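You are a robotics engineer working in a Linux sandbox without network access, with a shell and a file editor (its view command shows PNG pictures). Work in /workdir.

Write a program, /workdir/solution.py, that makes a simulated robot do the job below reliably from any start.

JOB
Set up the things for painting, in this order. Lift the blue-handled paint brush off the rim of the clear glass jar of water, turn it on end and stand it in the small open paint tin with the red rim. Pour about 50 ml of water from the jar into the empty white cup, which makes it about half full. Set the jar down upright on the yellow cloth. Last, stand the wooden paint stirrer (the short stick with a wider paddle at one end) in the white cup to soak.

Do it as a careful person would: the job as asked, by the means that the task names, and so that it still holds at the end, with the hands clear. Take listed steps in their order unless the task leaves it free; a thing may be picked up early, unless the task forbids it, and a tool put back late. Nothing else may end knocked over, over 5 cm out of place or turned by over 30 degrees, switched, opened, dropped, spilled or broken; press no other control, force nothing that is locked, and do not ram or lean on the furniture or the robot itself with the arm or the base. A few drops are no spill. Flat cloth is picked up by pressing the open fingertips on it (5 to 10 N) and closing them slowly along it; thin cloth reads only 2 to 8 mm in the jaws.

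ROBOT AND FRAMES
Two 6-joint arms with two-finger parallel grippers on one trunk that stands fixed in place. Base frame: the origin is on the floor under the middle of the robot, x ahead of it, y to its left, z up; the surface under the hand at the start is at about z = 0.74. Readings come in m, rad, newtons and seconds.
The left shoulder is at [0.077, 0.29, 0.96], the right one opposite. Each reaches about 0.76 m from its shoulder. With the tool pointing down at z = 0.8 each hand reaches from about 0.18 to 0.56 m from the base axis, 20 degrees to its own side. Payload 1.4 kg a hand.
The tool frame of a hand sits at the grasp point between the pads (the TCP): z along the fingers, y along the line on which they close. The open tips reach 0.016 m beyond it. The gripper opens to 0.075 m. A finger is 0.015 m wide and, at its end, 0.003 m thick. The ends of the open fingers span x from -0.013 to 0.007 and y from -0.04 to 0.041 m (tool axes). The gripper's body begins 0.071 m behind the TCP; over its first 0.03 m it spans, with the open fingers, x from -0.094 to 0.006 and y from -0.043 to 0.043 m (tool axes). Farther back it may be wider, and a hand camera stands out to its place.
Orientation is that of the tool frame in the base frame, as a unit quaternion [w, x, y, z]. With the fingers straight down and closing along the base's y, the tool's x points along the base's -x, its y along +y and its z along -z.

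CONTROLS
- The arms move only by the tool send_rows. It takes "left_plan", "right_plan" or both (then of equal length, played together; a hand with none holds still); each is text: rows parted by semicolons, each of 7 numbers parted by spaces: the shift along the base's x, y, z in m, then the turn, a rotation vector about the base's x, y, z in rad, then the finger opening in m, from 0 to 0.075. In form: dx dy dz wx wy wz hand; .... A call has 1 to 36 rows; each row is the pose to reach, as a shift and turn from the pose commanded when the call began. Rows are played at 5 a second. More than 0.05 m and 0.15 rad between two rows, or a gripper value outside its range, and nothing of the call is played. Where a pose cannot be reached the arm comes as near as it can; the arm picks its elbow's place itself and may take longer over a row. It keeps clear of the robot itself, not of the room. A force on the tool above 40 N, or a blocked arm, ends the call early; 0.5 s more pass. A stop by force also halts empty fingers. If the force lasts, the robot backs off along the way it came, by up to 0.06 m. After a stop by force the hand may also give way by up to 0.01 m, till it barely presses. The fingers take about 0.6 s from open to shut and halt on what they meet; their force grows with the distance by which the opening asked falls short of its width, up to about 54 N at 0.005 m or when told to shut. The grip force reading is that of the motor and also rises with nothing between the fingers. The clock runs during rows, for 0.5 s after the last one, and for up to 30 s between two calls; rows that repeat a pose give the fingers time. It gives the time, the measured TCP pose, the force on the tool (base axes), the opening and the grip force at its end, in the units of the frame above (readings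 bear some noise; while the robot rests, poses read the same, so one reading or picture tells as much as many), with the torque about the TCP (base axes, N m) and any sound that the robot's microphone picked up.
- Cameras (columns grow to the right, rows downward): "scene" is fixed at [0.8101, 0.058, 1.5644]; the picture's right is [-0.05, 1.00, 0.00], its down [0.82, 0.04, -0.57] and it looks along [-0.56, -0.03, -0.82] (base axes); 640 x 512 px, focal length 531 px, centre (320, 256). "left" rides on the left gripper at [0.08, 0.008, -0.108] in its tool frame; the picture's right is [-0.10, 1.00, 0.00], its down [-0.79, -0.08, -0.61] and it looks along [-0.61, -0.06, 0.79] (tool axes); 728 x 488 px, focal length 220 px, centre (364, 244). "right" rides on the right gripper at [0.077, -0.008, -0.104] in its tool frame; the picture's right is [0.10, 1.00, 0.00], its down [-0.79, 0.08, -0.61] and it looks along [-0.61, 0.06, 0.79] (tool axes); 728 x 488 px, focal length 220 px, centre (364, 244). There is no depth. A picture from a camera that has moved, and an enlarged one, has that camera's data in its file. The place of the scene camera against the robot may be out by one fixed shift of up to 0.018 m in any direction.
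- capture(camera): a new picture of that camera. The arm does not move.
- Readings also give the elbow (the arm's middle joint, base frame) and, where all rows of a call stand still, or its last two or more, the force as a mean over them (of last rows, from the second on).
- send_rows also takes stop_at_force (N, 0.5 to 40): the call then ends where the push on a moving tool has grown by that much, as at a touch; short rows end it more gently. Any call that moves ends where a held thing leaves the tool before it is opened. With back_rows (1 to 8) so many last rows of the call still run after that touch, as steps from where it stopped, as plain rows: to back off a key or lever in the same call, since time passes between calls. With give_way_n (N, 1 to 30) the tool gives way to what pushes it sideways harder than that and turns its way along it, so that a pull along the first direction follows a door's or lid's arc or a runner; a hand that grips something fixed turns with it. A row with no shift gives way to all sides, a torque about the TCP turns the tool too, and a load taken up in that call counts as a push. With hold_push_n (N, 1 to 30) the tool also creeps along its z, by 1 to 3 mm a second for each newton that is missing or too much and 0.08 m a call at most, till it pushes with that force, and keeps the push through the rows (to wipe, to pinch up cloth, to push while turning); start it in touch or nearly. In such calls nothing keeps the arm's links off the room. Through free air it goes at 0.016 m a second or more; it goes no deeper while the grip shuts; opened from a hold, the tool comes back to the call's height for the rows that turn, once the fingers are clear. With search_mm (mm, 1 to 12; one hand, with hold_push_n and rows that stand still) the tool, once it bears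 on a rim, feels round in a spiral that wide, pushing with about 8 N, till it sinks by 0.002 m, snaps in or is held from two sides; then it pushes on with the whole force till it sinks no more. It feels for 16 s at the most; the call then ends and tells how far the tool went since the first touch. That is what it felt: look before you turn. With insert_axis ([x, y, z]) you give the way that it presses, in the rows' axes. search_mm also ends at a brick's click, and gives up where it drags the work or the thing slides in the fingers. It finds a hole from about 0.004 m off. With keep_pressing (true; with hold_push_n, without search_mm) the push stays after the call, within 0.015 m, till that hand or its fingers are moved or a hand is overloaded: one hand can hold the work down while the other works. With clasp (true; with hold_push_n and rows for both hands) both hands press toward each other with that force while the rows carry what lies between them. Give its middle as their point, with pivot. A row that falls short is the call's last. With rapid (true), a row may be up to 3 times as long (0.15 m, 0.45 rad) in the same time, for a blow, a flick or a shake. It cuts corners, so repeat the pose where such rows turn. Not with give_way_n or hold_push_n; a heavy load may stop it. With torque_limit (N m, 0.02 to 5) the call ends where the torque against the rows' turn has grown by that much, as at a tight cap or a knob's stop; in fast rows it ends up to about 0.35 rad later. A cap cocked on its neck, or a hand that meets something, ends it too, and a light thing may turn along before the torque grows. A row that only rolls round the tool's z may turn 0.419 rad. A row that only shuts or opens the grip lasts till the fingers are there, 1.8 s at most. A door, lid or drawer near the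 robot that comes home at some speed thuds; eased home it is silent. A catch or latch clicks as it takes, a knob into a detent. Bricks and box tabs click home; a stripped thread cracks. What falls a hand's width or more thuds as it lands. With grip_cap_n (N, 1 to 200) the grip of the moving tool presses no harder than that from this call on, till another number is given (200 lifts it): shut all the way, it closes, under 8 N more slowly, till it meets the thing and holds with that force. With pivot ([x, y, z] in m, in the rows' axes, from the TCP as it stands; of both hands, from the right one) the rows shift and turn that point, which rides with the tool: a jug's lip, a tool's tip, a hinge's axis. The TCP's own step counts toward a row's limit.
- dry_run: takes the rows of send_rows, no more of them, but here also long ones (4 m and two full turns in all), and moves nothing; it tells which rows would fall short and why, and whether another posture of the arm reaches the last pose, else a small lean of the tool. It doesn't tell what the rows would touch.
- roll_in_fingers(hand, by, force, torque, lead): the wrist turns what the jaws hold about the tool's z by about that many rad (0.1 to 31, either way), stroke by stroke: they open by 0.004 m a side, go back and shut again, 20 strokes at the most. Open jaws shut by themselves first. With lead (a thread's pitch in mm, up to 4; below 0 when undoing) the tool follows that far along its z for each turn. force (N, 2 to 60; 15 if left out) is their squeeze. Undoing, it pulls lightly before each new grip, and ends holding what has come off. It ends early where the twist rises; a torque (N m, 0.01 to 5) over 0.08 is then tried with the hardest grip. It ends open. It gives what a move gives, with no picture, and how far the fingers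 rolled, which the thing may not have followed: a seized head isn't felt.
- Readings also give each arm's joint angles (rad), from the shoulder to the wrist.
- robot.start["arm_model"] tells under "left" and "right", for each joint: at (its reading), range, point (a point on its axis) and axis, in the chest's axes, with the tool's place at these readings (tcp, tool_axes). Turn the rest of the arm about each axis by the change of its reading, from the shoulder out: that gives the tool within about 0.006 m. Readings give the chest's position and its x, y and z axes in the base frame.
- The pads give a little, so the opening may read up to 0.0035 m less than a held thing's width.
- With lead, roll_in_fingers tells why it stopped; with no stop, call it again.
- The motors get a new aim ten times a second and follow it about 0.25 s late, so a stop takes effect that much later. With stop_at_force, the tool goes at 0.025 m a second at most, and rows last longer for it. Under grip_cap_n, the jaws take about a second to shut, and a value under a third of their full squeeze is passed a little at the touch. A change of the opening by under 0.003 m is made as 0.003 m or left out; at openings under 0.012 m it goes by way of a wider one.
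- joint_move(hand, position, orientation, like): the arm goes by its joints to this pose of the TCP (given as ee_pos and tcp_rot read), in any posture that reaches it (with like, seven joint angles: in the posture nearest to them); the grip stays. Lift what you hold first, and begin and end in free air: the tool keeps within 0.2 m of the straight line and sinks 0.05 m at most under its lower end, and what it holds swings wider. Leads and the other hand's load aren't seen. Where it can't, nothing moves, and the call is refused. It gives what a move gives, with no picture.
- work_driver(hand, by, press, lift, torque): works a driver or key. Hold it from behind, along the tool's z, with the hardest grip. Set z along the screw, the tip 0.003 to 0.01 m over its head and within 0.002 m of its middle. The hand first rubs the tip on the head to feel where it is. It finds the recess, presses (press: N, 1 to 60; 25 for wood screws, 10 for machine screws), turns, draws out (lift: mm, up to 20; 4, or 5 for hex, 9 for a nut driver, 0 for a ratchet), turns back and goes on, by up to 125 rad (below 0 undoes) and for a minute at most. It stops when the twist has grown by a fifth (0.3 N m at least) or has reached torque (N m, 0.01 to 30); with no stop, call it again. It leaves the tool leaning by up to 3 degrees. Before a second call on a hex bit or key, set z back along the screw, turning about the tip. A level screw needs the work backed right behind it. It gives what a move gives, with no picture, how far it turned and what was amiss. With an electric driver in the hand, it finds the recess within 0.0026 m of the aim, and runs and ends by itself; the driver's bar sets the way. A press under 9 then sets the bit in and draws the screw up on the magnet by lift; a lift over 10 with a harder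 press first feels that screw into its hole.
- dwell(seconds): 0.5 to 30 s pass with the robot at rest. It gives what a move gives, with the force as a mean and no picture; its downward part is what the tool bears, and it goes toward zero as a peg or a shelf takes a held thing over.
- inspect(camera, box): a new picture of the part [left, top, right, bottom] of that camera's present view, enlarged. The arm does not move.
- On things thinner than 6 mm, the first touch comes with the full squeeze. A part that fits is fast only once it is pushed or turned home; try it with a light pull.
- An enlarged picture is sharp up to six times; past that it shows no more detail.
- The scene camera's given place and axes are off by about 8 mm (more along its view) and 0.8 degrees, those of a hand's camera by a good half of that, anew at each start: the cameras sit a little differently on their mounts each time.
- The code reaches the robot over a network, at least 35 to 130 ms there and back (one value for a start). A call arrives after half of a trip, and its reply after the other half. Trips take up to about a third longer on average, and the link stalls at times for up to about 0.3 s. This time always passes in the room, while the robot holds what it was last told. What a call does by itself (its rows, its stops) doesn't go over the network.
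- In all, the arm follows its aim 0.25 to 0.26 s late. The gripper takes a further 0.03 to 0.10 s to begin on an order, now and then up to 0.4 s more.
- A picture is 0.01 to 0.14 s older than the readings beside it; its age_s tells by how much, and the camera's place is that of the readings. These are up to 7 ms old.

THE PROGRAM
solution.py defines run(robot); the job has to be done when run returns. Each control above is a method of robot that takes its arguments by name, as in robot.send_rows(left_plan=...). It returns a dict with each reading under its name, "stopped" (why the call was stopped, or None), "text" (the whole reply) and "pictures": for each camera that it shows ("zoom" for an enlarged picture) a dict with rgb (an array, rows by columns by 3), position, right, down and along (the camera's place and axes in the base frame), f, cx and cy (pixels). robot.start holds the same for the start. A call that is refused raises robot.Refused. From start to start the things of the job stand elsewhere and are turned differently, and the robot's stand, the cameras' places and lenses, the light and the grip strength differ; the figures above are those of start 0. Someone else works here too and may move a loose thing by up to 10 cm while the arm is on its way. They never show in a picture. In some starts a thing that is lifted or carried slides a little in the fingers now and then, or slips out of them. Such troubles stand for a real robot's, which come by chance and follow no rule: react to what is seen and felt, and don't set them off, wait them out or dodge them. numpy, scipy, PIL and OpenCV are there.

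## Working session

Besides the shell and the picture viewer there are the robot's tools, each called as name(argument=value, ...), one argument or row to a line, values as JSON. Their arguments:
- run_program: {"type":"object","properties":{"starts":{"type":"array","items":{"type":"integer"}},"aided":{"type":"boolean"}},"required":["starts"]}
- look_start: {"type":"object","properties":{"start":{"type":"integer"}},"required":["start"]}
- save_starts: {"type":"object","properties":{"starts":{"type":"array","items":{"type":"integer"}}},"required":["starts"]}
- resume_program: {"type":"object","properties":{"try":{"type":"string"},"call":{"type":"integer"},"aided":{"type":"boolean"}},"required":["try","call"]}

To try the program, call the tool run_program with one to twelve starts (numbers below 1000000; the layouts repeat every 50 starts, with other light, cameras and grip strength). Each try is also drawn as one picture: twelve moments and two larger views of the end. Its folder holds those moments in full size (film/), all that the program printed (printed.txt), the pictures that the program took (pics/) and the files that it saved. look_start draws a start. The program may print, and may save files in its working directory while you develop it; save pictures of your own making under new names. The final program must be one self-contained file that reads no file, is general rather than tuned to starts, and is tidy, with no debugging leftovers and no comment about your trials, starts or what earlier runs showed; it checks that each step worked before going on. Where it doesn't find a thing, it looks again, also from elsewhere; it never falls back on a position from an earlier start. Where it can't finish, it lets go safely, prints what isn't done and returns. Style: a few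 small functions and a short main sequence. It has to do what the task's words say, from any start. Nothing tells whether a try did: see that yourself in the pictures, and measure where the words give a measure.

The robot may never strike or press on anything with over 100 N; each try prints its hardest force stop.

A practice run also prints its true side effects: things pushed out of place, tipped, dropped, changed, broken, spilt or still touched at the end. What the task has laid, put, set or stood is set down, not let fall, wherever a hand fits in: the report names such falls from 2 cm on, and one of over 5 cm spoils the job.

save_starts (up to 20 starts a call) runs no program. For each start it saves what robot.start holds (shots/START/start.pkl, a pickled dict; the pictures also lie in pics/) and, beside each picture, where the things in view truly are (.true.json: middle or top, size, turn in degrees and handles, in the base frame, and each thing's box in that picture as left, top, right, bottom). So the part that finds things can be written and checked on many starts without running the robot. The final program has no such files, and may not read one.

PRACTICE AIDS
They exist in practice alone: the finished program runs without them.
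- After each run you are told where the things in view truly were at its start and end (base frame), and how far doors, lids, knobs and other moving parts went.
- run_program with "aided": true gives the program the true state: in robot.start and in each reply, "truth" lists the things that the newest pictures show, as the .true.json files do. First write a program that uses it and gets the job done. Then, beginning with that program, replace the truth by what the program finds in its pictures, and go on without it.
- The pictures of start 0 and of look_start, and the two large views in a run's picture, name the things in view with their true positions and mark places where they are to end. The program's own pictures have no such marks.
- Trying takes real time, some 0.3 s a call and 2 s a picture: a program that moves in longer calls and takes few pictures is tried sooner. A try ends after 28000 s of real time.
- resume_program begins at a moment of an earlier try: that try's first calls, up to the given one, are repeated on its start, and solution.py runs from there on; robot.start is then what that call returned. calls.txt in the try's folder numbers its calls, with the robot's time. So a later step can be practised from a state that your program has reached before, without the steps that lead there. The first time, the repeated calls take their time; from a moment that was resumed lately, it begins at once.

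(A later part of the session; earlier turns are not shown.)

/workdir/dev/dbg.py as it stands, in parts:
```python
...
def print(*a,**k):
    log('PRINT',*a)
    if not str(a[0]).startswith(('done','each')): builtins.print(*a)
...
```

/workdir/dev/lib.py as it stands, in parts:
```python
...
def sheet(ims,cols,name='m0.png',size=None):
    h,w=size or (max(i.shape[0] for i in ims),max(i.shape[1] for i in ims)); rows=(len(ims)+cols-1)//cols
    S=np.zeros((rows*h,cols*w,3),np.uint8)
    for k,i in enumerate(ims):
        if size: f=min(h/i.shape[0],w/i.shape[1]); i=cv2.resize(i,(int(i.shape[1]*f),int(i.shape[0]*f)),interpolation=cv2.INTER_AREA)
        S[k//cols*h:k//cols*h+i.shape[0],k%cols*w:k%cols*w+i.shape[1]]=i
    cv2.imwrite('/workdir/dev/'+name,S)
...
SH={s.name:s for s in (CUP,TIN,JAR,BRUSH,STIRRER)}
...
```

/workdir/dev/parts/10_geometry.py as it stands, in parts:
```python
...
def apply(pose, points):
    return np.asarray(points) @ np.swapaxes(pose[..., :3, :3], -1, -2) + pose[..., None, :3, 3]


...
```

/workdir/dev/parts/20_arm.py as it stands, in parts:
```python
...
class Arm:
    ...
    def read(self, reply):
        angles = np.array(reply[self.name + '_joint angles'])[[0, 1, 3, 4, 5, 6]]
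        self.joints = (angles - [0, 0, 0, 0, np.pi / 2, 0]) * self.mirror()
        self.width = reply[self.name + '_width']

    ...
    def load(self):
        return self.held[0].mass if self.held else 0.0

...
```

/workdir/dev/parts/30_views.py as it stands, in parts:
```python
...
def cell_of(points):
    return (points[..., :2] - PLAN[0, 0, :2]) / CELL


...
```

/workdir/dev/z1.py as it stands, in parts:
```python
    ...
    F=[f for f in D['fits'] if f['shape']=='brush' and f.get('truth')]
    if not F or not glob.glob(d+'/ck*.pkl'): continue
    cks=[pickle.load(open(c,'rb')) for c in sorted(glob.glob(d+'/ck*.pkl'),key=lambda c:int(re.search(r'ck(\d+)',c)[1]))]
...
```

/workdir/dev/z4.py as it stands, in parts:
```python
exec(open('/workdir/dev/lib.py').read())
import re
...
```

run_program(
  starts=[45,46,47,48,49],
  aided=false,
)

```text
start 45: the program ran to its end; ended at 363 s after 332 calls; force stops 0; side effects: none; picture: runs/062_start45/film.png
truly, at the start (base frame, m): paint brush middle [0.406, 0.021, 0.83], turned -90.0 degrees; paint pot middle [0.37, 0.125, 0.763], turned -123.0 degrees; water jar middle [0.405, 0.02, 0.782], turned -90.0 degrees; mixing cup middle [0.39, -0.058, 0.77], turned -14.0 degrees; yellow duster middle [0.623, 0.056, 0.74], its own corners [[0.523, 0.16, 0.741], [0.517, -0.038, 0.741], [0.716, -0.044, 0.742], [0.722, 0.153, 0.741]], 100% lying open; paint stirrer middle [0.335, -0.195, 0.744], turned -85.0 degrees; model skip middle [0.53, -0.095, 0.763], turned 0.0 degrees; spare wheel middle [0.52, -0.345, 0.751], turned -90.0 degrees; model timber middle [0.585, -0.238, 0.747], turned -85.0 degrees; model timber middle [0.61, -0.175, 0.747], turned -104.0 degrees; model timber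 middle [0.6, -0.26, 0.747], turned -86.0 degrees; cup of nuts middle [0.655, -0.085, 0.77], turned -90.0 degrees
truly, at the end (base frame, m): paint brush middle [0.371, 0.142, 0.823], turned 132.0 degrees; paint pot middle [0.371, 0.129, 0.763], turned -123.0 degrees; water jar middle [0.602, 0.033, 0.783], turned -166.0 degrees; mixing cup middle [0.316, -0.054, 0.77], turned -11.0 degrees; yellow duster middle [0.623, 0.056, 0.74], its own corners [[0.523, 0.16, 0.741], [0.517, -0.038, 0.741], [0.716, -0.044, 0.742], [0.722, 0.153, 0.741]], 100% lying open; paint stirrer middle [0.309, -0.069, 0.797], turned 66.0 degrees; near cab door middle [0.225, -0.645, 0.899], turned to 0.0 degrees (shut 0.0, open 80.0); far cab door middle [0.399, -0.645, 0.899], turned to 0.0 degrees (shut 0.0, open 80.0); stray screw middle [0.48, 0.255, 0.742], turned -35.0 degrees; spare wheel middle [0.52, -0.345, 0.751], turned -90.0 degrees; stray screw middle [0.482, -0.157, 0.742], turned -106.0 degrees; green battery middle [0.53, -0.45, 0.75], turned -86.0 degrees; model truck middle [0.312, -0.857, 0.885], turned -90.0 degrees; spare floor panel middle [0.545, 0.35, 0.744], turned -90.0 degrees
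truly, parts that move: far cab door turns from 0 (shut) to 80 (open) degrees: 0 at the start, 0 to 0 on the way, 0 at the end; near cab door turns from 0 (shut) to 80 (open) degrees: 0 at the start, 0 to 0 on the way, 0 at the end
done: stand the brush in the tin
the cup is not where it was; trying again
the cup holds about 52 ml
done: pour 50 ml of water into the cup
done: set the jar on the cloth
done: stand the stirrer in the cup

start 46: the program ran to its end; ended at 349 s after 303 calls; force stops 0; side effects: none; picture: runs/062_start46/film.png
truly, at the start (base frame, m): paint brush middle [0.456, 0.021, 0.83], turned -90.0 degrees; paint pot middle [0.448, 0.284, 0.763], turned -166.0 degrees; water jar middle [0.455, 0.02, 0.782], turned -90.0 degrees; mixing cup middle [0.473, -0.134, 0.77], turned 168.0 degrees; yellow duster middle [0.673, 0.056, 0.74], its own corners [[0.573, 0.16, 0.741], [0.567, -0.038, 0.741], [0.766, -0.044, 0.742], [0.772, 0.153, 0.741]], 100% lying open; paint stirrer middle [0.385, -0.346, 0.744], turned 171.0 degrees; stray screw middle [0.53, 0.255, 0.742], turned -35.0 degrees; model skip middle [0.58, -0.095, 0.763], turned 0.0 degrees; spare wheel middle [0.57, -0.345, 0.751], turned -90.0 degrees; model timber middle [0.635, -0.238, 0.747], turned -85.0 degrees; model timber middle [0.66, -0.175, 0.747], turned -104.0 degrees; spare floor panel middle [0.595, 0.35, 0.744], turned -90.0 degrees
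truly, at the end (base frame, m): paint brush middle [0.436, 0.261, 0.823], turned 72.0 degrees; paint pot middle [0.445, 0.281, 0.763], turned -166.0 degrees; water jar middle [0.629, 0.014, 0.783], turned -120.0 degrees; mixing cup middle [0.474, -0.134, 0.77], turned 168.0 degrees; yellow duster middle [0.673, 0.056, 0.74], its own corners [[0.573, 0.16, 0.741], [0.567, -0.038, 0.741], [0.766, -0.044, 0.742], [0.772, 0.153, 0.741]], 100% lying open; paint stirrer middle [0.488, -0.144, 0.797], turned 147.0 degrees; near cab door middle [0.275, -0.645, 0.899], turned to 0.0 degrees (shut 0.0, open 80.0); far cab door middle [0.449, -0.645, 0.899], turned to 0.0 degrees (shut 0.0, open 80.0); stray screw middle [0.53, 0.255, 0.742], turned -35.0 degrees; stray screw middle [0.541, -0.281, 0.742], turned 20.0 degrees
truly, parts that move: near cab door turns from 0 (shut) to 80 (open) degrees: 0 at the start, 0 to 0 on the way, 0 at the end; far cab door turns from 0 (shut) to 80 (open) degrees: 0 at the start, 0 to 0 on the way, 0 at the end; drill switch turns from 0 (shut) to 24 (open) degrees: -0 at the start, -0 to -0 on the way, -0 at the end; truck front wheels turns from 0 (shut) to 360 (open) degrees: -0 at the start, -0 to -0 on the way, -0 at the end
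done: stand the brush in the tin
the cup holds about 53 ml
done: pour 50 ml of water into the cup
done: set the jar on the cloth
done: stand the stirrer in the cup

start 47: the program ran to its end; ended at 350 s after 290 calls; force stops 0; side effects: none; picture: runs/062_start47/film.png
truly, at the start (base frame, m): paint brush middle [0.406, 0.071, 0.83], turned -90.0 degrees; paint pot middle [0.316, 0.241, 0.763], turned 116.0 degrees; water jar middle [0.405, 0.07, 0.782], turned -90.0 degrees; mixing cup middle [0.417, -0.13, 0.77], turned -169.0 degrees; yellow duster middle [0.623, 0.106, 0.74], its own corners [[0.523, 0.21, 0.741], [0.517, 0.012, 0.741], [0.716, 0.006, 0.742], [0.722, 0.203, 0.741]], 100% lying open; paint stirrer middle [0.284, -0.137, 0.744], turned -63.0 degrees; model skip middle [0.53, -0.045, 0.763], turned 0.0 degrees; spare wheel middle [0.52, -0.295, 0.751], turned -90.0 degrees; model timber middle [0.585, -0.188, 0.747], turned -85.0 degrees; spare floor panel middle [0.545, 0.4, 0.744], turned -90.0 degrees; model timber middle [0.6, -0.21, 0.747], turned -86.0 degrees; loading ramp middle [0.52, 0.627, 0.746], turned -90.0 degrees; model timber middle [0.61, -0.125, 0.747], turned -104.0 degrees; green battery middle [0.53, -0.4, 0.75], turned -86.0 degrees; cup of nuts middle [0.655, -0.035, 0.77], turned -90.0 degrees; model pallet middle [0.625, -0.305, 0.745], turned -99.0 degrees
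truly, at the end (base frame, m): paint brush middle [0.328, 0.218, 0.823], turned 129.0 degrees; paint pot middle [0.321, 0.233, 0.763], turned 120.0 degrees; water jar middle [0.607, 0.102, 0.783], turned -120.0 degrees; mixing cup middle [0.417, -0.13, 0.77], turned -169.0 degrees; yellow duster middle [0.623, 0.106, 0.74], its own corners [[0.523, 0.21, 0.741], [0.517, 0.012, 0.741], [0.716, 0.006, 0.742], [0.722, 0.203, 0.741]], 100% lying open; paint stirrer middle [0.433, -0.137, 0.798], turned 157.0 degrees; near cab door middle [0.225, -0.595, 0.899], turned to 0.0 degrees (shut 0.0, open 80.0); far cab door middle [0.399, -0.595, 0.899], turned to 0.0 degrees (shut 0.0, open 80.0); model truck middle [0.312, -0.807, 0.885], turned -90.0 degrees; stray screw middle [0.491, -0.231, 0.742], turned 20.0 degrees; spare wheel middle [0.52, -0.295, 0.751], turned -90.0 degrees; green battery middle [0.53, -0.4, 0.75], turned -86.0 degrees
truly, parts that move: far cab door turns from 0 (shut) to 80 (open) degrees: 0 at the start, 0 to 0 on the way, 0 at the end; near cab door turns from 0 (shut) to 80 (open) degrees: 0 at the start, 0 to 0 on the way, 0 at the end; truck front wheels turns from 0 (shut) to 360 (open) degrees: -0 at the start, -0 to -0 on the way, -0 at the end
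done: stand the brush in the tin
the cup holds about 51 ml
done: pour 50 ml of water into the cup
done: set the jar on the cloth
done: stand the stirrer in the cup

start 48: the program ran to its end; ended at 487 s after 436 calls; force stops 0; side effects: stirrer is still touched; picture: runs/062_start48/film.png
truly, at the start (base frame, m): paint brush middle [0.52, 0.055, 0.83], turned -45.0 degrees; paint pot middle [0.375, 0.081, 0.763], turned 81.0 degrees; water jar middle [0.52, 0.053, 0.782], turned -45.0 degrees; mixing cup middle [0.511, -0.099, 0.77], turned 94.0 degrees; yellow duster middle [0.648, 0.232, 0.74], its own corners [[0.504, 0.235, 0.741], [0.64, 0.092, 0.741], [0.785, 0.228, 0.742], [0.65, 0.371, 0.741]], 100% lying open; paint stirrer middle [0.583, -0.21, 0.744], turned -41.0 degrees; stray screw middle [0.262, 0.394, 0.742], turned -66.0 degrees; spare floor panel middle [0.385, 0.385, 0.744], turned -45.0 degrees
truly, at the end (base frame, m): paint brush middle [0.391, 0.094, 0.823], turned -135.0 degrees; paint pot middle [0.379, 0.082, 0.763], turned 81.0 degrees; water jar middle [0.654, 0.23, 0.783], turned 27.0 degrees; mixing cup middle [0.514, -0.093, 0.77], turned 90.0 degrees; yellow duster middle [0.648, 0.232, 0.74], its own corners [[0.504, 0.235, 0.741], [0.64, 0.092, 0.741], [0.785, 0.228, 0.742], [0.65, 0.371, 0.741]], 100% lying open; paint stirrer middle [0.205, -0.315, 1.059], turned -5.0 degrees; spare floor panel middle [0.385, 0.385, 0.744], turned -45.0 degrees; stray screw middle [0.407, 0.272, 0.742], turned 10.0 degrees; loading ramp middle [0.207, 0.528, 0.746], turned -45.0 degrees; plywood bracket blank middle [0.332, 0.552, 0.742], turned -58.0 degrees; sanding block middle [0.435, 0.527, 0.753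], turned 43.0 degrees
truly, parts that move: drill switch turns from 0 (shut) to 24 (open) degrees: -0 at the start, -0 to -0 on the way, -0 at the end
done: stand the brush in the tin
the cup holds about 48 ml
done: pour 50 ml of water into the cup
done: set the jar on the cloth
the stirrer is not where it was; trying again
the fingers missed the stirrer; trying again
the stirrer has slipped out of the fingers; trying again
stopping: the stirrer is not to be seen
not done: stand the stirrer in the cup

start 49: the program ran to its end; ended at 394 s after 322 calls; force stops 0; side effects: none; picture: runs/062_start49/film.png
truly, at the start (base frame, m): paint brush middle [0.356, 0.071, 0.83], turned -90.0 degrees; paint pot middle [0.38, 0.327, 0.763], turned 73.0 degrees; water jar middle [0.355, 0.07, 0.782], turned -90.0 degrees; mixing cup middle [0.353, -0.01, 0.77], turned -169.0 degrees; yellow duster middle [0.573, 0.106, 0.74], its own corners [[0.473, 0.21, 0.741], [0.467, 0.012, 0.741], [0.666, 0.006, 0.742], [0.672, 0.203, 0.741]], 100% lying open; paint stirrer middle [0.289, -0.143, 0.744], turned 19.0 degrees; model skip middle [0.48, -0.045, 0.763], turned 0.0 degrees; model timber middle [0.535, -0.188, 0.747], turned -85.0 degrees; spare wheel middle [0.47, -0.295, 0.751], turned -90.0 degrees; model timber middle [0.56, -0.125, 0.747], turned -104.0 degrees; spare floor panel middle [0.495, 0.4, 0.744], turned -90.0 degrees; model timber middle [0.55, -0.21, 0.747], turned -86.0 degrees; cup of nuts middle [0.605, -0.035, 0.77], turned -90.0 degrees
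truly, at the end (base frame, m): paint brush middle [0.372, 0.31, 0.823], turned -85.0 degrees; paint pot middle [0.377, 0.324, 0.763], turned 74.0 degrees; water jar middle [0.57, 0.093, 0.783], turned -24.0 degrees; mixing cup middle [0.353, -0.01, 0.77], turned -169.0 degrees; yellow duster middle [0.573, 0.106, 0.74], its own corners [[0.473, 0.21, 0.741], [0.467, 0.012, 0.741], [0.666, 0.006, 0.742], [0.672, 0.203, 0.741]], 100% lying open; paint stirrer middle [0.353, 0.008, 0.798], turned -84.0 degrees; far cab door middle [0.349, -0.595, 0.899], turned to 0.0 degrees (shut 0.0, open 80.0); spare wheel middle [0.47, -0.295, 0.751], turned -90.0 degrees; stray screw middle [0.441, -0.231, 0.742], turned 20.0 degrees; green battery middle [0.48, -0.4, 0.75], turned -86.0 degrees; model truck middle [0.262, -0.807, 0.885], turned -90.0 degrees; truck front wheels middle [0.262, -0.615, 0.783], turned to -0.0 degrees (shut 0.0, open 360.0); spare floor panel middle [0.495, 0.4, 0.744], turned -90.0 degrees; stray screw middle [0.432, -0.107, 0.742], turned -106.0 degrees; model timber middle [0.535, -0.188, 0.747], turned -85.0 degrees; model timber middle [0.55, -0.21, 0.747], turned -86.0 degrees
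truly, parts that move: far cab door turns from 0 (shut) to 80 (open) degrees: 0 at the start, 0 to 0 on the way, 0 at the end; near cab door turns from 0 (shut) to 80 (open) degrees: 0 at the start, 0 to 0 on the way, 0 at the end; drill switch turns from 0 (shut) to 24 (open) degrees: -0 at the start, -0 to -0 on the way, -0 at the end; truck front wheels turns from 0 (shut) to 360 (open) degrees: -0 at the start, -0 to -0 on the way, -0 at the end
done: stand the brush in the tin
the cup holds about 50 ml
done: pour 50 ml of water into the cup
done: set the jar on the cloth
the stirrer had to be laid where it is easier to take; trying again
done: stand the stirrer in the cup
```

View /workdir/runs/062_start48/film.png

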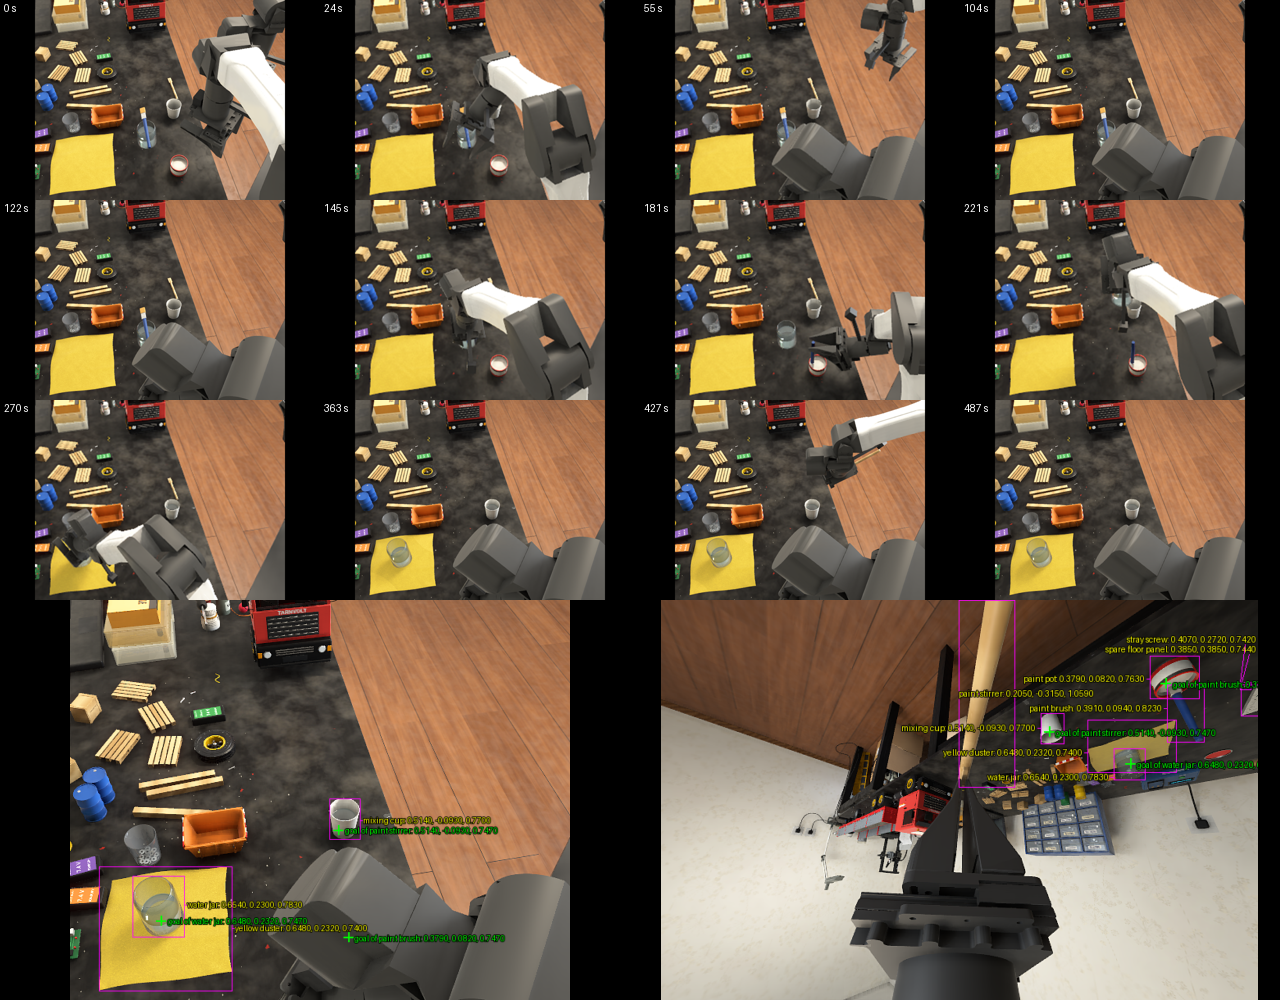

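```bash
cd /workdir; sed -n 225,400p runs/062_start48/calls.txt | cut -c1-170; ls runs/062_start48/pics | sed -n '1,6p;380,386p'; cat dev/lib.py; cat dev/dbg.py
```

```text
225 266.4 s inspect
226 266.5 s inspect
227 266.6 s inspect
228 268.5 s send_rows
229 269.5 s send_rows
230 270.5 s send_rows
231 271.5 s send_rows
232 272.5 s send_rows
233 274.1 s send_rows
234 275.7 s send_rows
235 277.9 s send_rows
236 282.3 s send_rows
237 282.4 s inspect
238 282.4 s inspect
239 282.6 s inspect
240 283.4 s inspect
241 283.5 s inspect
242 283.6 s inspect
243 283.8 s inspect
244 283.9 s inspect
245 284.0 s inspect
246 284.4 s inspect
247 284.5 s inspect
248 284.6 s inspect
249 290.4 s send_rows
250 290.5 s inspect
251 290.6 s inspect
252 290.6 s inspect
253 293.6 s send_rows
254 294.6 s send_rows
255 294.7 s inspect
256 294.8 s inspect
257 294.9 s inspect
258 295.5 s inspect
259 295.6 s inspect
260 295.7 s inspect
261 296.2 s inspect
262 296.3 s inspect
263 296.4 s inspect
264 297.1 s inspect
265 297.2 s inspect
266 297.3 s inspect
267 299.7 s inspect
268 299.8 s inspect
269 299.9 s inspect
270 301.4 s inspect
271 301.5 s inspect
272 301.6 s inspect
273 303.1 s inspect
274 303.2 s inspect
275 303.3 s inspect
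276 304.9 s inspect
277 305.0 s inspect
278 305.1 s inspect
279 309.7 s send_rows
280 309.8 s inspect
281 309.9 s inspect
282 310.0 s inspect
283 313.1 s send_rows
284 314.1 s send_rows
285 315.1 s send_rows
286 315.2 s inspect
287 315.3 s inspect
288 315.4 s inspect
289 317.8 s send_rows
290 318.8 s send_rows
291 319.8 s send_rows
292 321.6 s send_rows
293 322.6 s send_rows
294 323.6 s send_rows
295 324.6 s send_rows
296 326.8 s send_rows
297 328.4 s send_rows
298 330.6 s send_rows
299 330.6 s inspect
300 330.8 s inspect
301 330.9 s inspect
302 331.2 s inspect
303 331.3 s inspect
304 331.5 s inspect
305 333.5 s send_rows
306 333.6 s inspect
307 333.7 s inspect
308 333.8 s inspect
309 337.1 s send_rows
310 338.3 s send_rows
311 338.4 s inspect
312 338.5 s inspect
313 338.6 s inspect
314 341.0 s send_rows
315 342.0 s send_rows
316 343.0 s send_rows
317 344.7 s send_rows
318 345.7 s send_rows
319 346.7 s send_rows
320 347.7 s send_rows
321 349.5 s send_rows
322 351.3 s send_rows
323 351.4 s inspect
324 351.5 s inspect
325 351.9 s inspect
326 351.9 s inspect
327 352.3 s inspect
328 352.4 s inspect
329 352.7 s capture
330 352.8 s capture
331 352.9 s capture
332 355.2 s inspect
333 355.4 s inspect
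334 355.9 s inspect
335 356.2 s inspect
336 356.3 s inspect
337 357.3 s inspect
338 357.4 s inspect
339 363.1 s send_rows
340 363.2 s capture
341 363.3 s capture
342 363.4 s capture
343 366.2 s inspect
344 366.4 s inspect
345 366.5 s inspect
346 367.3 s inspect
347 367.6 s inspect
348 367.7 s inspect
349 367.8 s inspect
350 368.4 s inspect
351 368.5 s inspect
352 368.6 s inspect
353 375.6 s send_rows
354 375.7 s capture
355 375.8 s capture
356 375.9 s capture
357 378.2 s inspect
358 378.4 s inspect
359 379.7 s inspect
360 379.8 s inspect
361 381.2 s inspect
362 381.3 s inspect
363 382.7 s inspect
364 382.8 s inspect
365 389.1 s send_rows
366 394.5 s send_rows
367 394.6 s capture
368 394.7 s capture
369 394.8 s capture
370 397.1 s inspect
371 397.1 s inspect
372 397.6 s inspect
373 397.6 s inspect
374 398.6 s inspect
375 398.7 s inspect
376 399.7 s inspect
377 399.8 s inspect
378 405.9 s send_rows
379 410.9 s send_rows
380 411.0 s capture
381 411.1 s capture
382 411.2 s capture
383 413.8 s inspect
384 414.6 s inspect
385 414.7 s inspect
386 414.8 s inspect
387 416.6 s inspect
388 417.0 s inspect
389 417.1 s inspect
390 417.2 s inspect
391 422.5 s send_rows
392 427.0 s send_rows
393 427.1 s capture
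394 427.2 s capture
395 427.3 s capture
396 429.7 s inspect
397 429.8 s inspect
398 429.9 s inspect
399 430.7 s inspect
400 430.8 s inspect
000_left.json
000_left.png
000_right.json
000_right.png
000_scene.json
000_scene.png
284_zoom.png
285_zoom.json
285_zoom.png
286_zoom.json
286_zoom.png
287_zoom.json
287_zoom.png
import glob,pickle,json,time,sys,os
exec(''.join(open(f).read() for f in sorted(glob.glob('/workdir/dev/parts/*.py'))))
np.set_printoptions(precision=2,suppress=True,linewidth=200)
def tool(az,down,roll=0): return spin(2,rad(az))@spin(1,rad(90+down))@spin(2,rad(roll))
def dv(d):
    v=View({'rgb':d['rgb'],'f':1,'cx':0,'cy':0},d['pose']); v.lens=d['lens']; return v
def bgr(v): return np.clip(v.rgb[:,:,::-1],0,255).astype(np.uint8).copy()
def sheet(ims,cols,name='m0.png',size=None):
    h,w=size or (max(i.shape[0] for i in ims),max(i.shape[1] for i in ims)); rows=(len(ims)+cols-1)//cols
    S=np.zeros((rows*h,cols*w,3),np.uint8)
    for k,i in enumerate(ims):
        if size: f=min(h/i.shape[0],w/i.shape[1]); i=cv2.resize(i,(int(i.shape[1]*f),int(i.shape[0]*f)),interpolation=cv2.INTER_AREA)
        S[k//cols*h:k//cols*h+i.shape[0],k%cols*w:k%cols*w+i.shape[1]]=i
    cv2.imwrite('/workdir/dev/'+name,S)
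def draw(im,v,shape,pose,col=(0,255,0),k=1):
    foot,axis=pose[:3,3],pose[:3,2]
    ac=unit(np.cross(v.eye-foot,axis)); B=np.stack([axis,ac,np.cross(axis,ac)])
    for p,n,t in shape.edges:
        for u in v.project(foot+p@B): cv2.circle(im,(int(round((u[0]+.5)*k*4-2)),int(round((u[1]+.5)*k*4-2))),5,col,-1,cv2.LINE_AA,2)
    return im

def truth(s,cam='scene'):
    d=json.load(open(glob.glob(f'/workdir/shots/{s}/pics/*{cam}.true.json')[0])); d=d if isinstance(d,list) else d.get('things',d)
    return {t['name']:t for t in d}
def startview(s,cam='scene'):
    p=pickle.load(open(f'/workdir/shots/{s}/start.pkl','rb'))['pictures'][cam]; return View(p,stated_pose(p),colour_cast(View(p,stated_pose(p))))
NAMES={'cup':'mixing cup','tin':'paint pot','jar':'water jar','brush':'paint brush','stirrer':'paint stirrer'}
SH={s.name:s for s in (CUP,TIN,JAR,BRUSH,STIRRER)}
class Run:
    def __init__(s,name):
        s.dir=glob.glob(f'/workdir/runs/{name}')[0]; d=pickle.load(open(s.dir+'/dbg.pkl','rb')); s.meta={v['n']:v for v in d['views']}; s.fits=d['fits']
    def view(s,n):
        m=s.meta[n]; v=dv(dict(rgb=cv2.imread(s.dir+'/v%03d.jpg'%n)[:,:,::-1],pose=m['pose'],lens=m['lens'])); v.cam=m['cam']; v.weight=m.get('weight',1); o=cv2.imread(s.dir+'/o%03d.png'%n,0) if os.path.exists(s.dir+'/o%03d.png'%n) else None; v.open=v.open if o is None else o.astype(np.float32)/255; return v
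    def show(s,ns,over=True):
        out=[]
        for n in ns:
            v=s.view(n); im=bgr(v); im=cv2.drawContours(im,cv2.findContours((v.open==0).astype(np.uint8),cv2.RETR_LIST,2)[0],-1,(255,0,255),1) if over else im; F=[f for f in s.fits if n in f['views']]
            if F and over: f=max(F,key=lambda f:max(f['each'])); draw(im,v,SH[f['shape']],f['pose'])
            cv2.putText(im,'%d %s'%(n,v.cam),(5,30),0,1,(0,255,255),2); out.append(im)
        return out


# ===== debug wrapper
import pickle,time,traceback,os,builtins,copy
np.set_printoptions(precision=1,suppress=True,linewidth=200)
LOG=open('log.txt','w'); ST={'truth':{},'n':0,'views':[],'clock':0,'t0':time.time(),'calls':0}
def mem(): return '%dMB'%(__import__('resource').getrusage(0).ru_maxrss/1024)
def log(*a): builtins.print(' '.join(' '.join(['%.0f'%ST['clock']]+[str(x) for x in a]).replace('array','').replace('[ ','[').replace('np.float64','').split()),file=LOG,flush=True)
def print(*a,**k):
    log('PRINT',*a)
    if not str(a[0]).startswith(('done','each')): builtins.print(*a)
NAMES={'cup':'mixing cup','tin':'paint pot','jar':'water jar','brush':'paint brush','stirrer':'paint stirrer'}
SH={s.name:s for s in (CUP,TIN,JAR,BRUSH,STIRRER)}
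class Spy:
    def __init__(s,r): s.r=r; s.start=r.start; s.Refused=r.Refused
    def __getattr__(s,k):
        def f(**kw):
            ST['calls']+=1; r=getattr(s.r,k)(**kw); ST['clock']=r.get('clock',ST['clock']); ST['text']=r['text']
            for t in r.get('truth') or []: ST['truth'][t['name']]=t
            if r.get('stopped'): log('STOPPED',r['stopped'])
            if 'sound' in r or 'thud' in r['text']: log('SOUND',r.get('sound'))
            return r
        return f
_look=Rig.look
def look(self,arm=None,at=None,size=0.1):
    v=_look(self,arm,at,size); v.n=ST['n']; ST['n']+=1; v.cam=arm.name if arm else 'scene'
    if hasattr(self,'cal'):
        cv2.imwrite('v%03d.jpg'%v.n,np.clip(v.rgb[:,:,::-1],0,255).astype(np.uint8),[1,97]); v.meta=dict(n=v.n,lens=v.lens,pose=v.pose,cam=v.cam,clock=ST['clock']); ST['views'].append(v.meta)
    return v
Rig.look=look
_cert=certainty; _refine=refine; FITS=[]
def refine(views,shape,pose,about,spread):
    p=_refine(views,shape,pose,about,spread); FITS.append(dict(views=[v.n for v in views],shape=shape.name,prior=pose,about=about,spread=spread,pose=p,each=[0],tools=[a.pose() for a in ST['rig'].arms])); return p
_prop=propped
def propped(views,shape,pose):
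    p=_prop(views,shape,pose); FITS[-1]['pose']=p; return p
def certainty(views,shape,p):
    r=_cert(views,shape,p); t=ST['truth'].get(NAMES[shape.name]); f=[f for f in FITS if f['pose'] is p]
    if not f or len(views)<len(f[-1]['views']): return r
    f=f[-1]; sh,tu=gap(f['prior'],p); each=[_cert([v],shape,p) for v in views]; f.update(truth=t,each=[r[0]],seen=r[1])
    log('fit',shape.name,'v%d'%views[0].n,'%.2f/%.1f'%r,'('+' '.join('%s%.0f/%.0f'%(v.cam[0],100*e[0]*max(.6/max(e[1],.01),1),10*e[1]) for v,e in zip(views,each))+')','d',sh*1e3,'%.0f'%np.degrees(np.linalg.norm(tu)),'tilt %.0f'%np.degrees(np.arccos(np.clip(p[2,2],-1,1))),'err',(shape.middle(p)-t['centre'])*1e3 if t else '',t and t['tilt'],t and t['foot_top_z'][0])
    return r
_views=Bench.views
def views(self,*a):
    V=_views(self,*a)
    for v in V: cv2.imwrite('o%03d.png'%v.n,(v.open*255).astype(np.uint8)); v.meta['weight']=v.weight
    return V
Bench.views=views
def checkpoint(name,b):
    r=b.rig; arms=[{k:v for k,v in a.__dict__.items() if k!='robot'} for a in r.arms]
    for a in arms: a['held']=a['held'] and (a['held'][0].name,a['held'][1])
    pickle.dump(dict(arms=arms,rig={k:v for k,v in r.__dict__.items() if k in('pictures','casts','scene_errors','cal')},bench={k:v for k,v in b.__dict__.items() if k not in('rig','places')},places={s.name:p for s,p in b.places.items()},calls=ST['calls']),open('ck%d.pkl'%ST['calls'],'wb')); log('CHECKPOINT',name,ST['calls'],mem())
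def restore(robot,path):
    d=pickle.load(open(path,'rb')); r=Rig.__new__(Rig); r.__dict__.update(d['rig']); r.robot=robot; r.arms=[]; r.sightings=[]
    for a in d['arms']:
        x=Arm.__new__(Arm); x.__dict__.update(a); x.robot=robot; x.held=x.held and (SH[x.held[0]],x.held[1]); r.arms.append(x)
    b=Bench(r); b.__dict__.update(d['bench']); b.places={SH[k]:p for k,p in d['places'].items()}; ST['rig']=r; ST['calls']=d['calls']; return b
def wrap(name,owner=None,res=lambda r,*a:''):
    f=getattr(owner,name) if owner else globals()[name]
    def g(*a,**k):
        t=time.time(); r=f(*a,**k); log(name,'#%d'%ST.get('calls',0),res(r,*a),'(%.0fs)'%(time.time()-t)); return r
    setattr(owner,name,g) if owner else globals().__setitem__(name,g)
wrap('reach',Arm,lambda r,a,t,*_:(r,a.name,gap(a.pose(),t)[0]*1e3,'w%.1f'%(a.width*1e3)))
wrap('grip',Arm,lambda r,a,*_:'w%.1f'%(a.width*1e3))
wrap('touch_down',Arm,lambda r,a,*_:(r,(a.pose()@a.held[1] if a.held else a.pose())[:3,3]*1e3))
wrap('travel',None,lambda r,b,a,*_:(a.name,np.degrees(a.joints)))
wrap('best_stick_grasp',None,lambda r,*_:r[1] and (round(r[0],3),r[1].name,np.degrees(r[1].solve(r[2]))))
wrap('best_jar_grasp',None,lambda r,*_:(r[0].name,np.degrees(r[0].solve(r[1])),'down %.0f'%np.degrees(np.arcsin(-r[1][2,2]))))
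wrap('pick_up',None,lambda r,b,a,s,*_:checkpoint('holding '+s.name,b))
wrap('persist',None,lambda r,s,b:checkpoint('step',b))
wrap('survey',None,lambda r,*_:checkpoint('survey',r))
_cal=calibrate
def calibrate(rig):
    ST['rig']=rig; _cal(rig); rig.cal=True; log('calibrated #%d'%ST['calls'],mem(),'%.0fs'%(time.time()-ST['t0']),[len(s['pixels'][0]) for s in rig.sightings])
_run=run
def run(robot):
    try: experiment(Spy(robot)) if 'experiment' in globals() else _run(Spy(robot))
    except Exception: print(traceback.format_exc()[-330:])
    pickle.dump(dict(views=ST['views'],fits=FITS),open('dbg.pkl','wb')); log('end %.0fs'%(time.time()-ST['t0']),mem())
_send=Arm.send
def send(self,rows,**k):
    j0=self.joints; r=_send(self,rows,**k)
    if abs(self.joints-rows[-1]).max()>rad(4): log('SHORT',self.name,'from',np.degrees(j0),'mid',np.degrees(rows[len(rows)//2]),'want',np.degrees(rows[-1]),'got',np.degrees(self.joints),ST['text'][:300].replace('\n',' '))
    return r
Arm.send=send
def lip_log(b,arm,tag):
    P=arm.held_pose(); ax=P[:3,2]; d=unit(ax*(X+Y))
    low=unit(d-ax*(d@ax)); F=np.stack([d,np.cross(Z,d),Z])
    lip=P[:3,3]+ax*JAR.length+0.028*low-b.places[CUP][:3,3]-CUP.length*Z
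    tj,tc=ST['truth'].get('water jar'),ST['truth'].get('mixing cup')
    true=np.array(tj['centre'])+ax*JAR.length/2+0.028*low-np.array(tc['centre'])-CUP.length/2*Z if tj and tc else lip*0
    log('LIP',tag,'tilt %.1f'%np.degrees(np.arccos(P[2,2])),tj and tj['tilt'],'est',F@lip*1e3,'true',F@true*1e3)
_binit=Bench.__init__
def binit(self,rig): _binit(self,rig); ST['bench']=self
Bench.__init__=binit
_send2=Arm.send
def send2(self,rows,**k):
    r=_send2(self,rows,**k)
    if self.held and self.held[0] is JAR and self.held_pose()[2,2]<0.9: lip_log(ST['bench'],self,'%d rows'%len(rows))
    return r
Arm.send=send2
wrap('gauge',None,lambda r,*_:np.array(r).ravel()*np.tile([1,100],len(r)))
wrap('water_in_cup',None,lambda r,*_:(r,ST['n']))
wrap('stroke',None,lambda r,w,p:(round(w,1),round(p,1),np.degrees([r[0],r.max()]),len(r)))
wrap('on_cloth',Bench,lambda r,*_:r)
wrap('check_tilt',None,lambda r,b,a:lip_log(b,a,'checked'))
```

```bash
cd /workdir/dev; cat x_b.py | head -30; python3 - <<'E'
import glob,json,cv2,numpy as np
calls=[l.split() for l in open('/workdir/runs/062_start48/calls.txt')]
print(calls[:3])
pics=sorted(glob.glob('/workdir/runs/062_start48/pics/*.png'))
print(len(pics),pics[-1], sum(c[-1] in('inspect','capture') for c in calls))
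print(open(pics[200].replace('.png','.json')).read()[:600])
n=0; m={}
for c in calls:
    if c[-1] in('inspect','capture'): n+=1; m[int(c[0])]=n
print({k:m[k] for k in m if 240<=k<=331})
E
```

```text
def experiment(robot):
    import glob
    best=[]; now=[]
    for name,side in (('left',-1),('right',1)):
        a=Arm.__new__(Arm); a.name=name; a.side=side; a.read(robot.start); now.append(a.joints)
    for c in [c for r in ('036_start87/ck155','042_start108/ck153','045_start130/ck155','045_start126/ck161','042_start120/ck146') for c in glob.glob(f'/workdir/runs/{r}.pkl')]:
        d=pickle.load(open(c,'rb')); best.append((abs(np.array(now)-[x['joints'] for x in d['arms']]).max(),d['calls'],c))
    c=min(best)[2]; log(sorted(best)[:2])
    b=restore(robot,c); ST['bench']=b
    for a in b.rig.arms: a.read(robot.start)
    old=Arm.grip
    def grip(self,o):
        for k in (0,1):
            robot.capture(camera='scene'); t=ST['truth']['paint brush']; p=ST['truth']['paint pot']
            log('T',t['tilt'],'mid',(np.array(t['centre'])-p['centre'])*1e3,t['foot_top_z'][0],'tin',p['centre'],'w%.1f'%(self.width*1e3))
            if not k: old(self,o)
    Arm.grip=grip
    persist(STEPS[0][1],b); t=ST['truth']['paint brush']; print('brush',t['tilt'],t['centre'])
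[['1', '2.6', 's', 'send_rows'], ['2', '5.2', 's', 'send_rows'], ['3', '5.3', 's', 'capture']]
329 /workdir/runs/062_start48/pics/465_zoom.png 326
{"position": [0.4619, -0.1041, 0.8786], "right": [0.5918, 0.803, -0.0704], "down": [0.4713, -0.2738, 0.8384], "along": [0.654, -0.5294, -0.5405], "f": 396.4, "cx": 471.0, "cy": 438.6, "age_s": 0.047}
{240: 172, 241: 173, 242: 174, 243: 175, 244: 176, 245: 177, 246: 178, 247: 179, 248: 180, 250: 181, 251: 182, 252: 183, 255: 184, 256: 185, 257: 186, 258: 187, 259: 188, 260: 189, 261: 190, 262: 191, 263: 192, 264: 193, 265: 194, 266: 195, 267: 196, 268: 197, 269: 198, 270: 199, 271: 200, 272: 201, 273: 202, 274: 203, 275: 204, 276: 205, 277: 206, 278: 207, 280: 208, 281: 209, 282: 210, 286: 211, 287: 212, 288: 213, 299: 214, 300: 215, 301: 216, 302: 217, 303: 218, 304: 219, 306: 220, 307: 221, 308: 222, 311: 223, 312: 224, 313: 225, 323: 226, 324: 227, 325: 228, 326: 229, 327: 230, 328: 231, 329: 232, 330: 233, 331: 234}
```

```bash
cd /workdir/dev; cat > pv.py <<'E'
import glob,sys,cv2,numpy as np
exec(open('/workdir/dev/lib.py').read())
run=glob.glob('/workdir/runs/'+sys.argv[2])[0]
calls=[l.split() for l in open(run+'/calls.txt')]
pics=sorted(glob.glob(run+'/pics/*.png'))[3:]
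m=dict(zip([int(c[0]) for c in calls if c[-1] in('inspect','capture')],pics))
ims=[]
for k in eval('['+sys.argv[3]+']'):
    if k in m:
        im=cv2.imread(m[k]); cv2.putText(im,str(k),(5,30),0,1,(0,255,255),2); ims.append(im)
c=int(sys.argv[1]); w=min(1600//c,640); sheet(ims,c,size=(int(w*0.75),w))
E
python3 pv.py 4 062_start48 '250,252,255,257,280,282,286,288,299,301,306,308,311,313,323,324'
```

```text
(no output)
```

View /workdir/dev/m0.png

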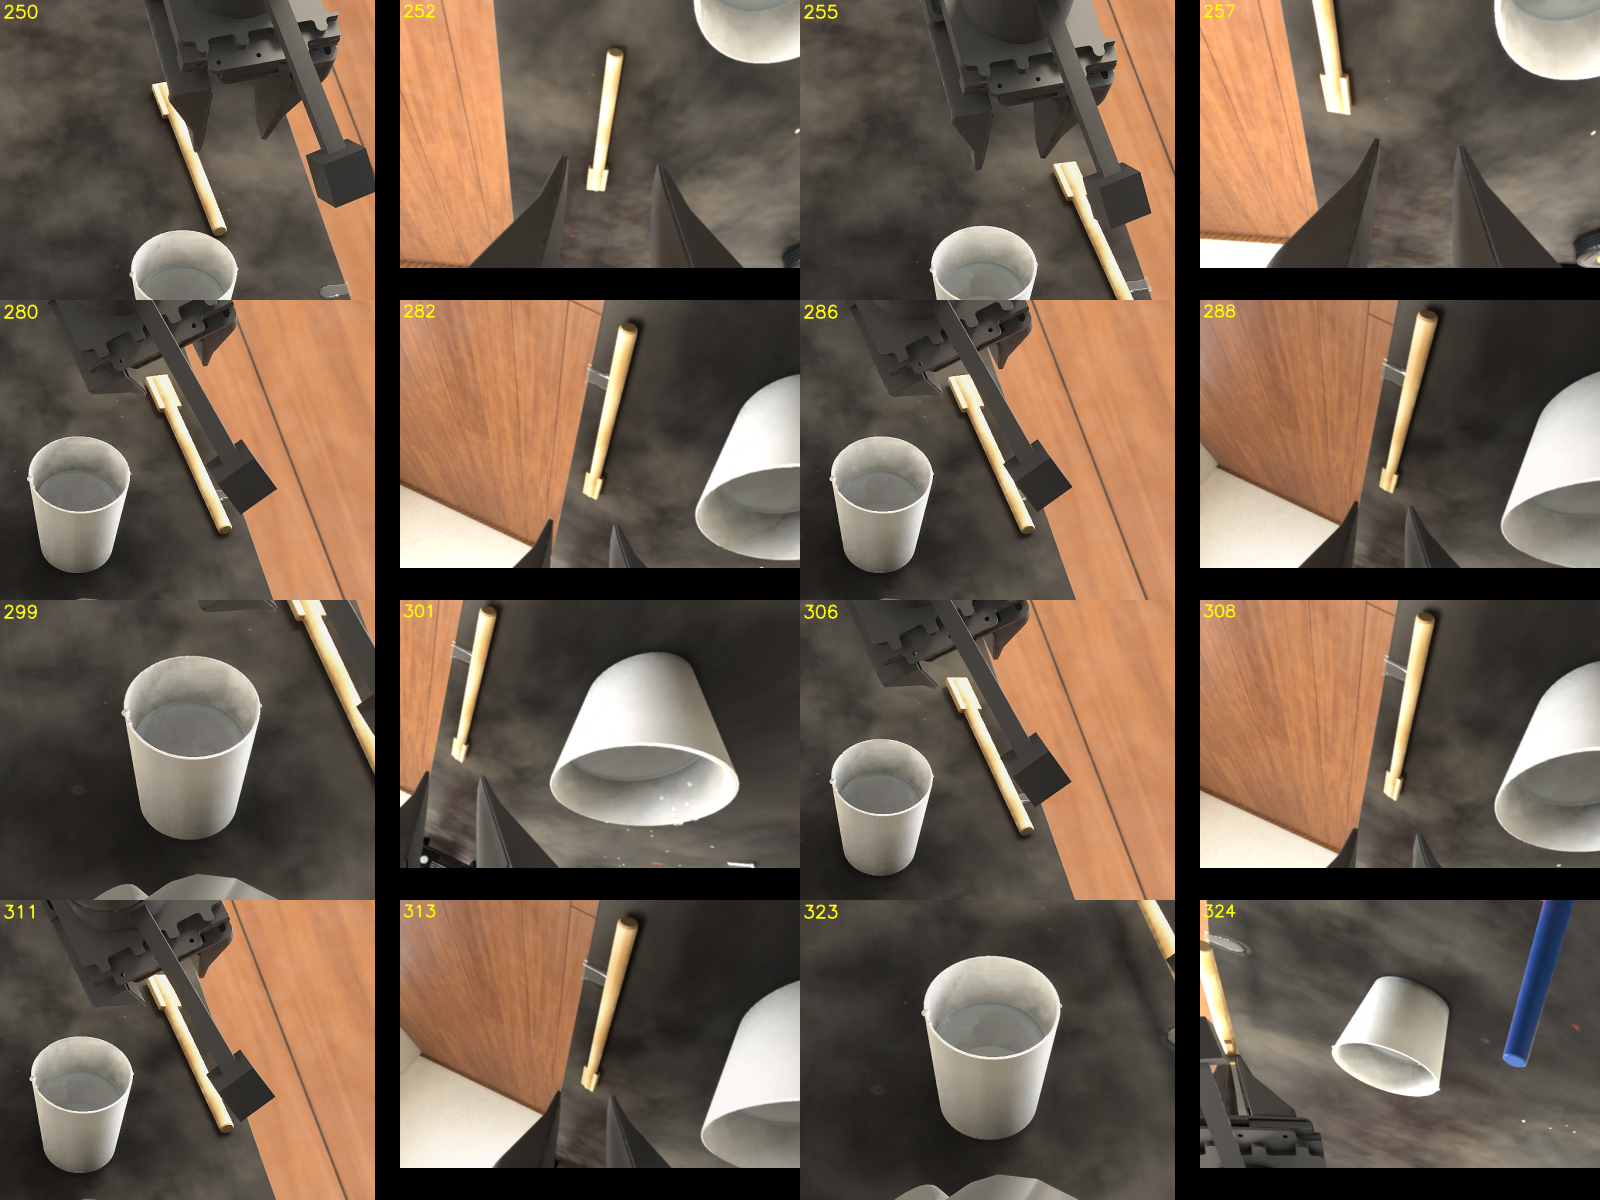

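```bash
cd /workdir/dev; cp ../solution.py final_v1.py; cat > ../solution.py <<'E'
def run(robot):
    s=robot.start
    print('width',s['right_width'],s['right_grasp_force'],s['right_ee_pos'],s['right_tcp_rot'])
    for k in range(3):
        r=robot.dwell(seconds=0.5); print(r['right_width'],r['right_grasp_force'])
    r=robot.capture(camera='right')
    print([t for t in r.get('truth') or [] if 'stirrer' in t['name']])
    for k in range(3):
        r=robot.send_rows(left_plan=';'.join(['0 0 0 0 0 0 0']*4),grip_cap_n=40); print('empty',r['left_width'],r['left_grasp_force'])
E
grep -h "grip #" /workdir/runs/060_start13*/log.txt | awk '{print $4}' | sort | uniq -c | sort -k2 | awk '{printf "%s×%s ",$2,$1}'
```

```text
w13.3×1 w14.3×1 w14.4×1 w14.6×3 w14.7×2 w14.8×1 w16.0×1 w16.1×2 w16.3×3 w16.4×2 w16.5×1 w19.0×1 w19.6×1 w19.8×1 w19.9×3 w20.0×3 w21.1×1 w33.5×4 w33.6×4 w33.7×2 w33.9×2 w34.2×1 w34.3×4 w34.4×1 w6.4×1 w6.5×1 w6.6×4 w6.7×1 w6.8×1 w62.3×1 w62.4×1 w62.6×1 w63.2×1 w63.3×2 w63.4×1 w63.5×1 w63.7×1 w70.0×1 w70.3×1 w70.4×1 w70.7×1 w71.0×1 w71.3×1 w71.4×1 w71.6×1 w74.5×1 w74.6×1 w74.9×3 w75.0×1 w75.1×1 w75.2×1 w8.0×1 w8.2×3 w8.3×1 w8.4×4 
```

resume_program(
  try="062_start48",
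  call=322,
  aided=true,
)

```text
start 48: the program ran to its end; ended at 361 s after 7 calls; force stops 0; side effects: stirrer is still touched; picture: runs/063_start48/film.png
truly, at the start (base frame, m): paint brush middle [0.52, 0.055, 0.83], turned -45.0 degrees; paint pot middle [0.375, 0.081, 0.763], turned 81.0 degrees; water jar middle [0.52, 0.053, 0.782], turned -45.0 degrees; mixing cup middle [0.511, -0.099, 0.77], turned 94.0 degrees; yellow duster middle [0.648, 0.232, 0.74], its own corners [[0.504, 0.235, 0.741], [0.64, 0.092, 0.741], [0.785, 0.228, 0.742], [0.65, 0.371, 0.741]], 100% lying open; paint stirrer middle [0.583, -0.21, 0.744], turned -41.0 degrees; stray screw middle [0.262, 0.394, 0.742], turned -66.0 degrees; spare floor panel middle [0.385, 0.385, 0.744], turned -45.0 degrees
truly, at the end (base frame, m): paint brush middle [0.391, 0.094, 0.823], turned -135.0 degrees; paint pot middle [0.379, 0.082, 0.763], turned 81.0 degrees; water jar middle [0.654, 0.23, 0.783], turned 27.0 degrees; mixing cup middle [0.514, -0.093, 0.77], turned 90.0 degrees; yellow duster middle [0.648, 0.232, 0.74], its own corners [[0.504, 0.235, 0.741], [0.64, 0.092, 0.741], [0.785, 0.228, 0.742], [0.65, 0.371, 0.741]], 100% lying open; paint stirrer middle [0.49, -0.191, 0.766], turned -40.0 degrees; stray screw middle [0.794, -0.099, 0.742], turned 65.0 degrees; model skip middle [0.689, 0.06, 0.763], turned 45.0 degrees; spare wheel middle [0.859, -0.124, 0.751], turned -45.0 degrees; stray screw middle [0.262, 0.394, 0.742], turned -66.0 degrees; spare floor panel middle [0.385, 0.385, 0.744], turned -45.0 degrees; model timber middle [0.829, -0.002, 0.747], turned -40.0 degrees; model timber middle [0.856, -0.007, 0.747], turned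 -41.0 degrees; model timber middle [0.803, 0.06, 0.747], turned -59.0 degrees; loading ramp middle [0.207, 0.528, 0.746], turned -45.0 degrees; green battery middle [0.94, -0.191, 0.75], turned -41.0 degrees
truly, parts that move: drill switch turns from 0 (shut) to 24 (open) degrees: -0 at the start, -0 to -0 on the way, -0 at the end
width 0.0029 36.8 [0.5337, -0.2185, 0.7864] [0.17, 0.273, 0.907, -0.271]
0.0029 36.2
0.0029 36.1
0.0029 36.7
[{'name': 'paint stirrer', 'centre': [0.49, -0.192, 0.766], 'size': [0.122, 0.014, 0.008], 'yaw': -40.0, 'tilt': 66, 'foot_top_z': [0.757, 0.775]}]
empty 0.0005 0.1
empty 0.0005 0.0
empty 0.0005 0.0
```

```bash
cd /workdir/dev; cp final_v1.py ../solution.py; cat > cl.py <<'E'
exec(open('/workdir/dev/lib.py').read())
import re
seen={}
for d in sorted(glob.glob('/workdir/runs/0[3-6]*_start*')):
    cks=sorted(glob.glob(d+'/ck*.pkl'),key=lambda f:int(re.findall(r'ck(\d+)',f)[0]))
    if cks and int(re.findall(r'ck(\d+)',cks[0])[0])<140: seen[int(d.split('start')[1])%50]=cks[0]
ims=[]
for lay in sorted(seen):
    c=pickle.load(open(seen[lay],'rb')); cl=c['bench']['clutter']
    im=cv2.cvtColor(((cl>0)*200).astype(np.uint8),cv2.COLOR_GRAY2BGR)
    for n,p in c['places'].items():
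        for u in cell_of(apply(p,SH[n].skin)): cv2.circle(im,(int(u[1]),int(u[0])),3,(0,0,255),-1)
    cv2.putText(im,str(lay),(5,60),0,2,(255,0,0),4); ims.append(im)
print(len(ims)); sheet(ims,7,size=(155,228))
pickle.dump(seen,open('cks.pkl','wb'))
E
python3 cl.py; grep -l "had to be laid" /workdir/runs/0[3-6]*/printed.txt
```

```text
40
/workdir/runs/032_start70/printed.txt
/workdir/runs/035_start81/printed.txt
/workdir/runs/036_start52/printed.txt
/workdir/runs/036_start86/printed.txt
/workdir/runs/037_start53/printed.txt
/workdir/runs/038_start110/printed.txt
/workdir/runs/040_start102/printed.txt
/workdir/runs/040_start103/printed.txt
/workdir/runs/045_start124/printed.txt
/workdir/runs/045_start131/printed.txt
/workdir/runs/060_start136/printed.txt
/workdir/runs/062_start49/printed.txt
```

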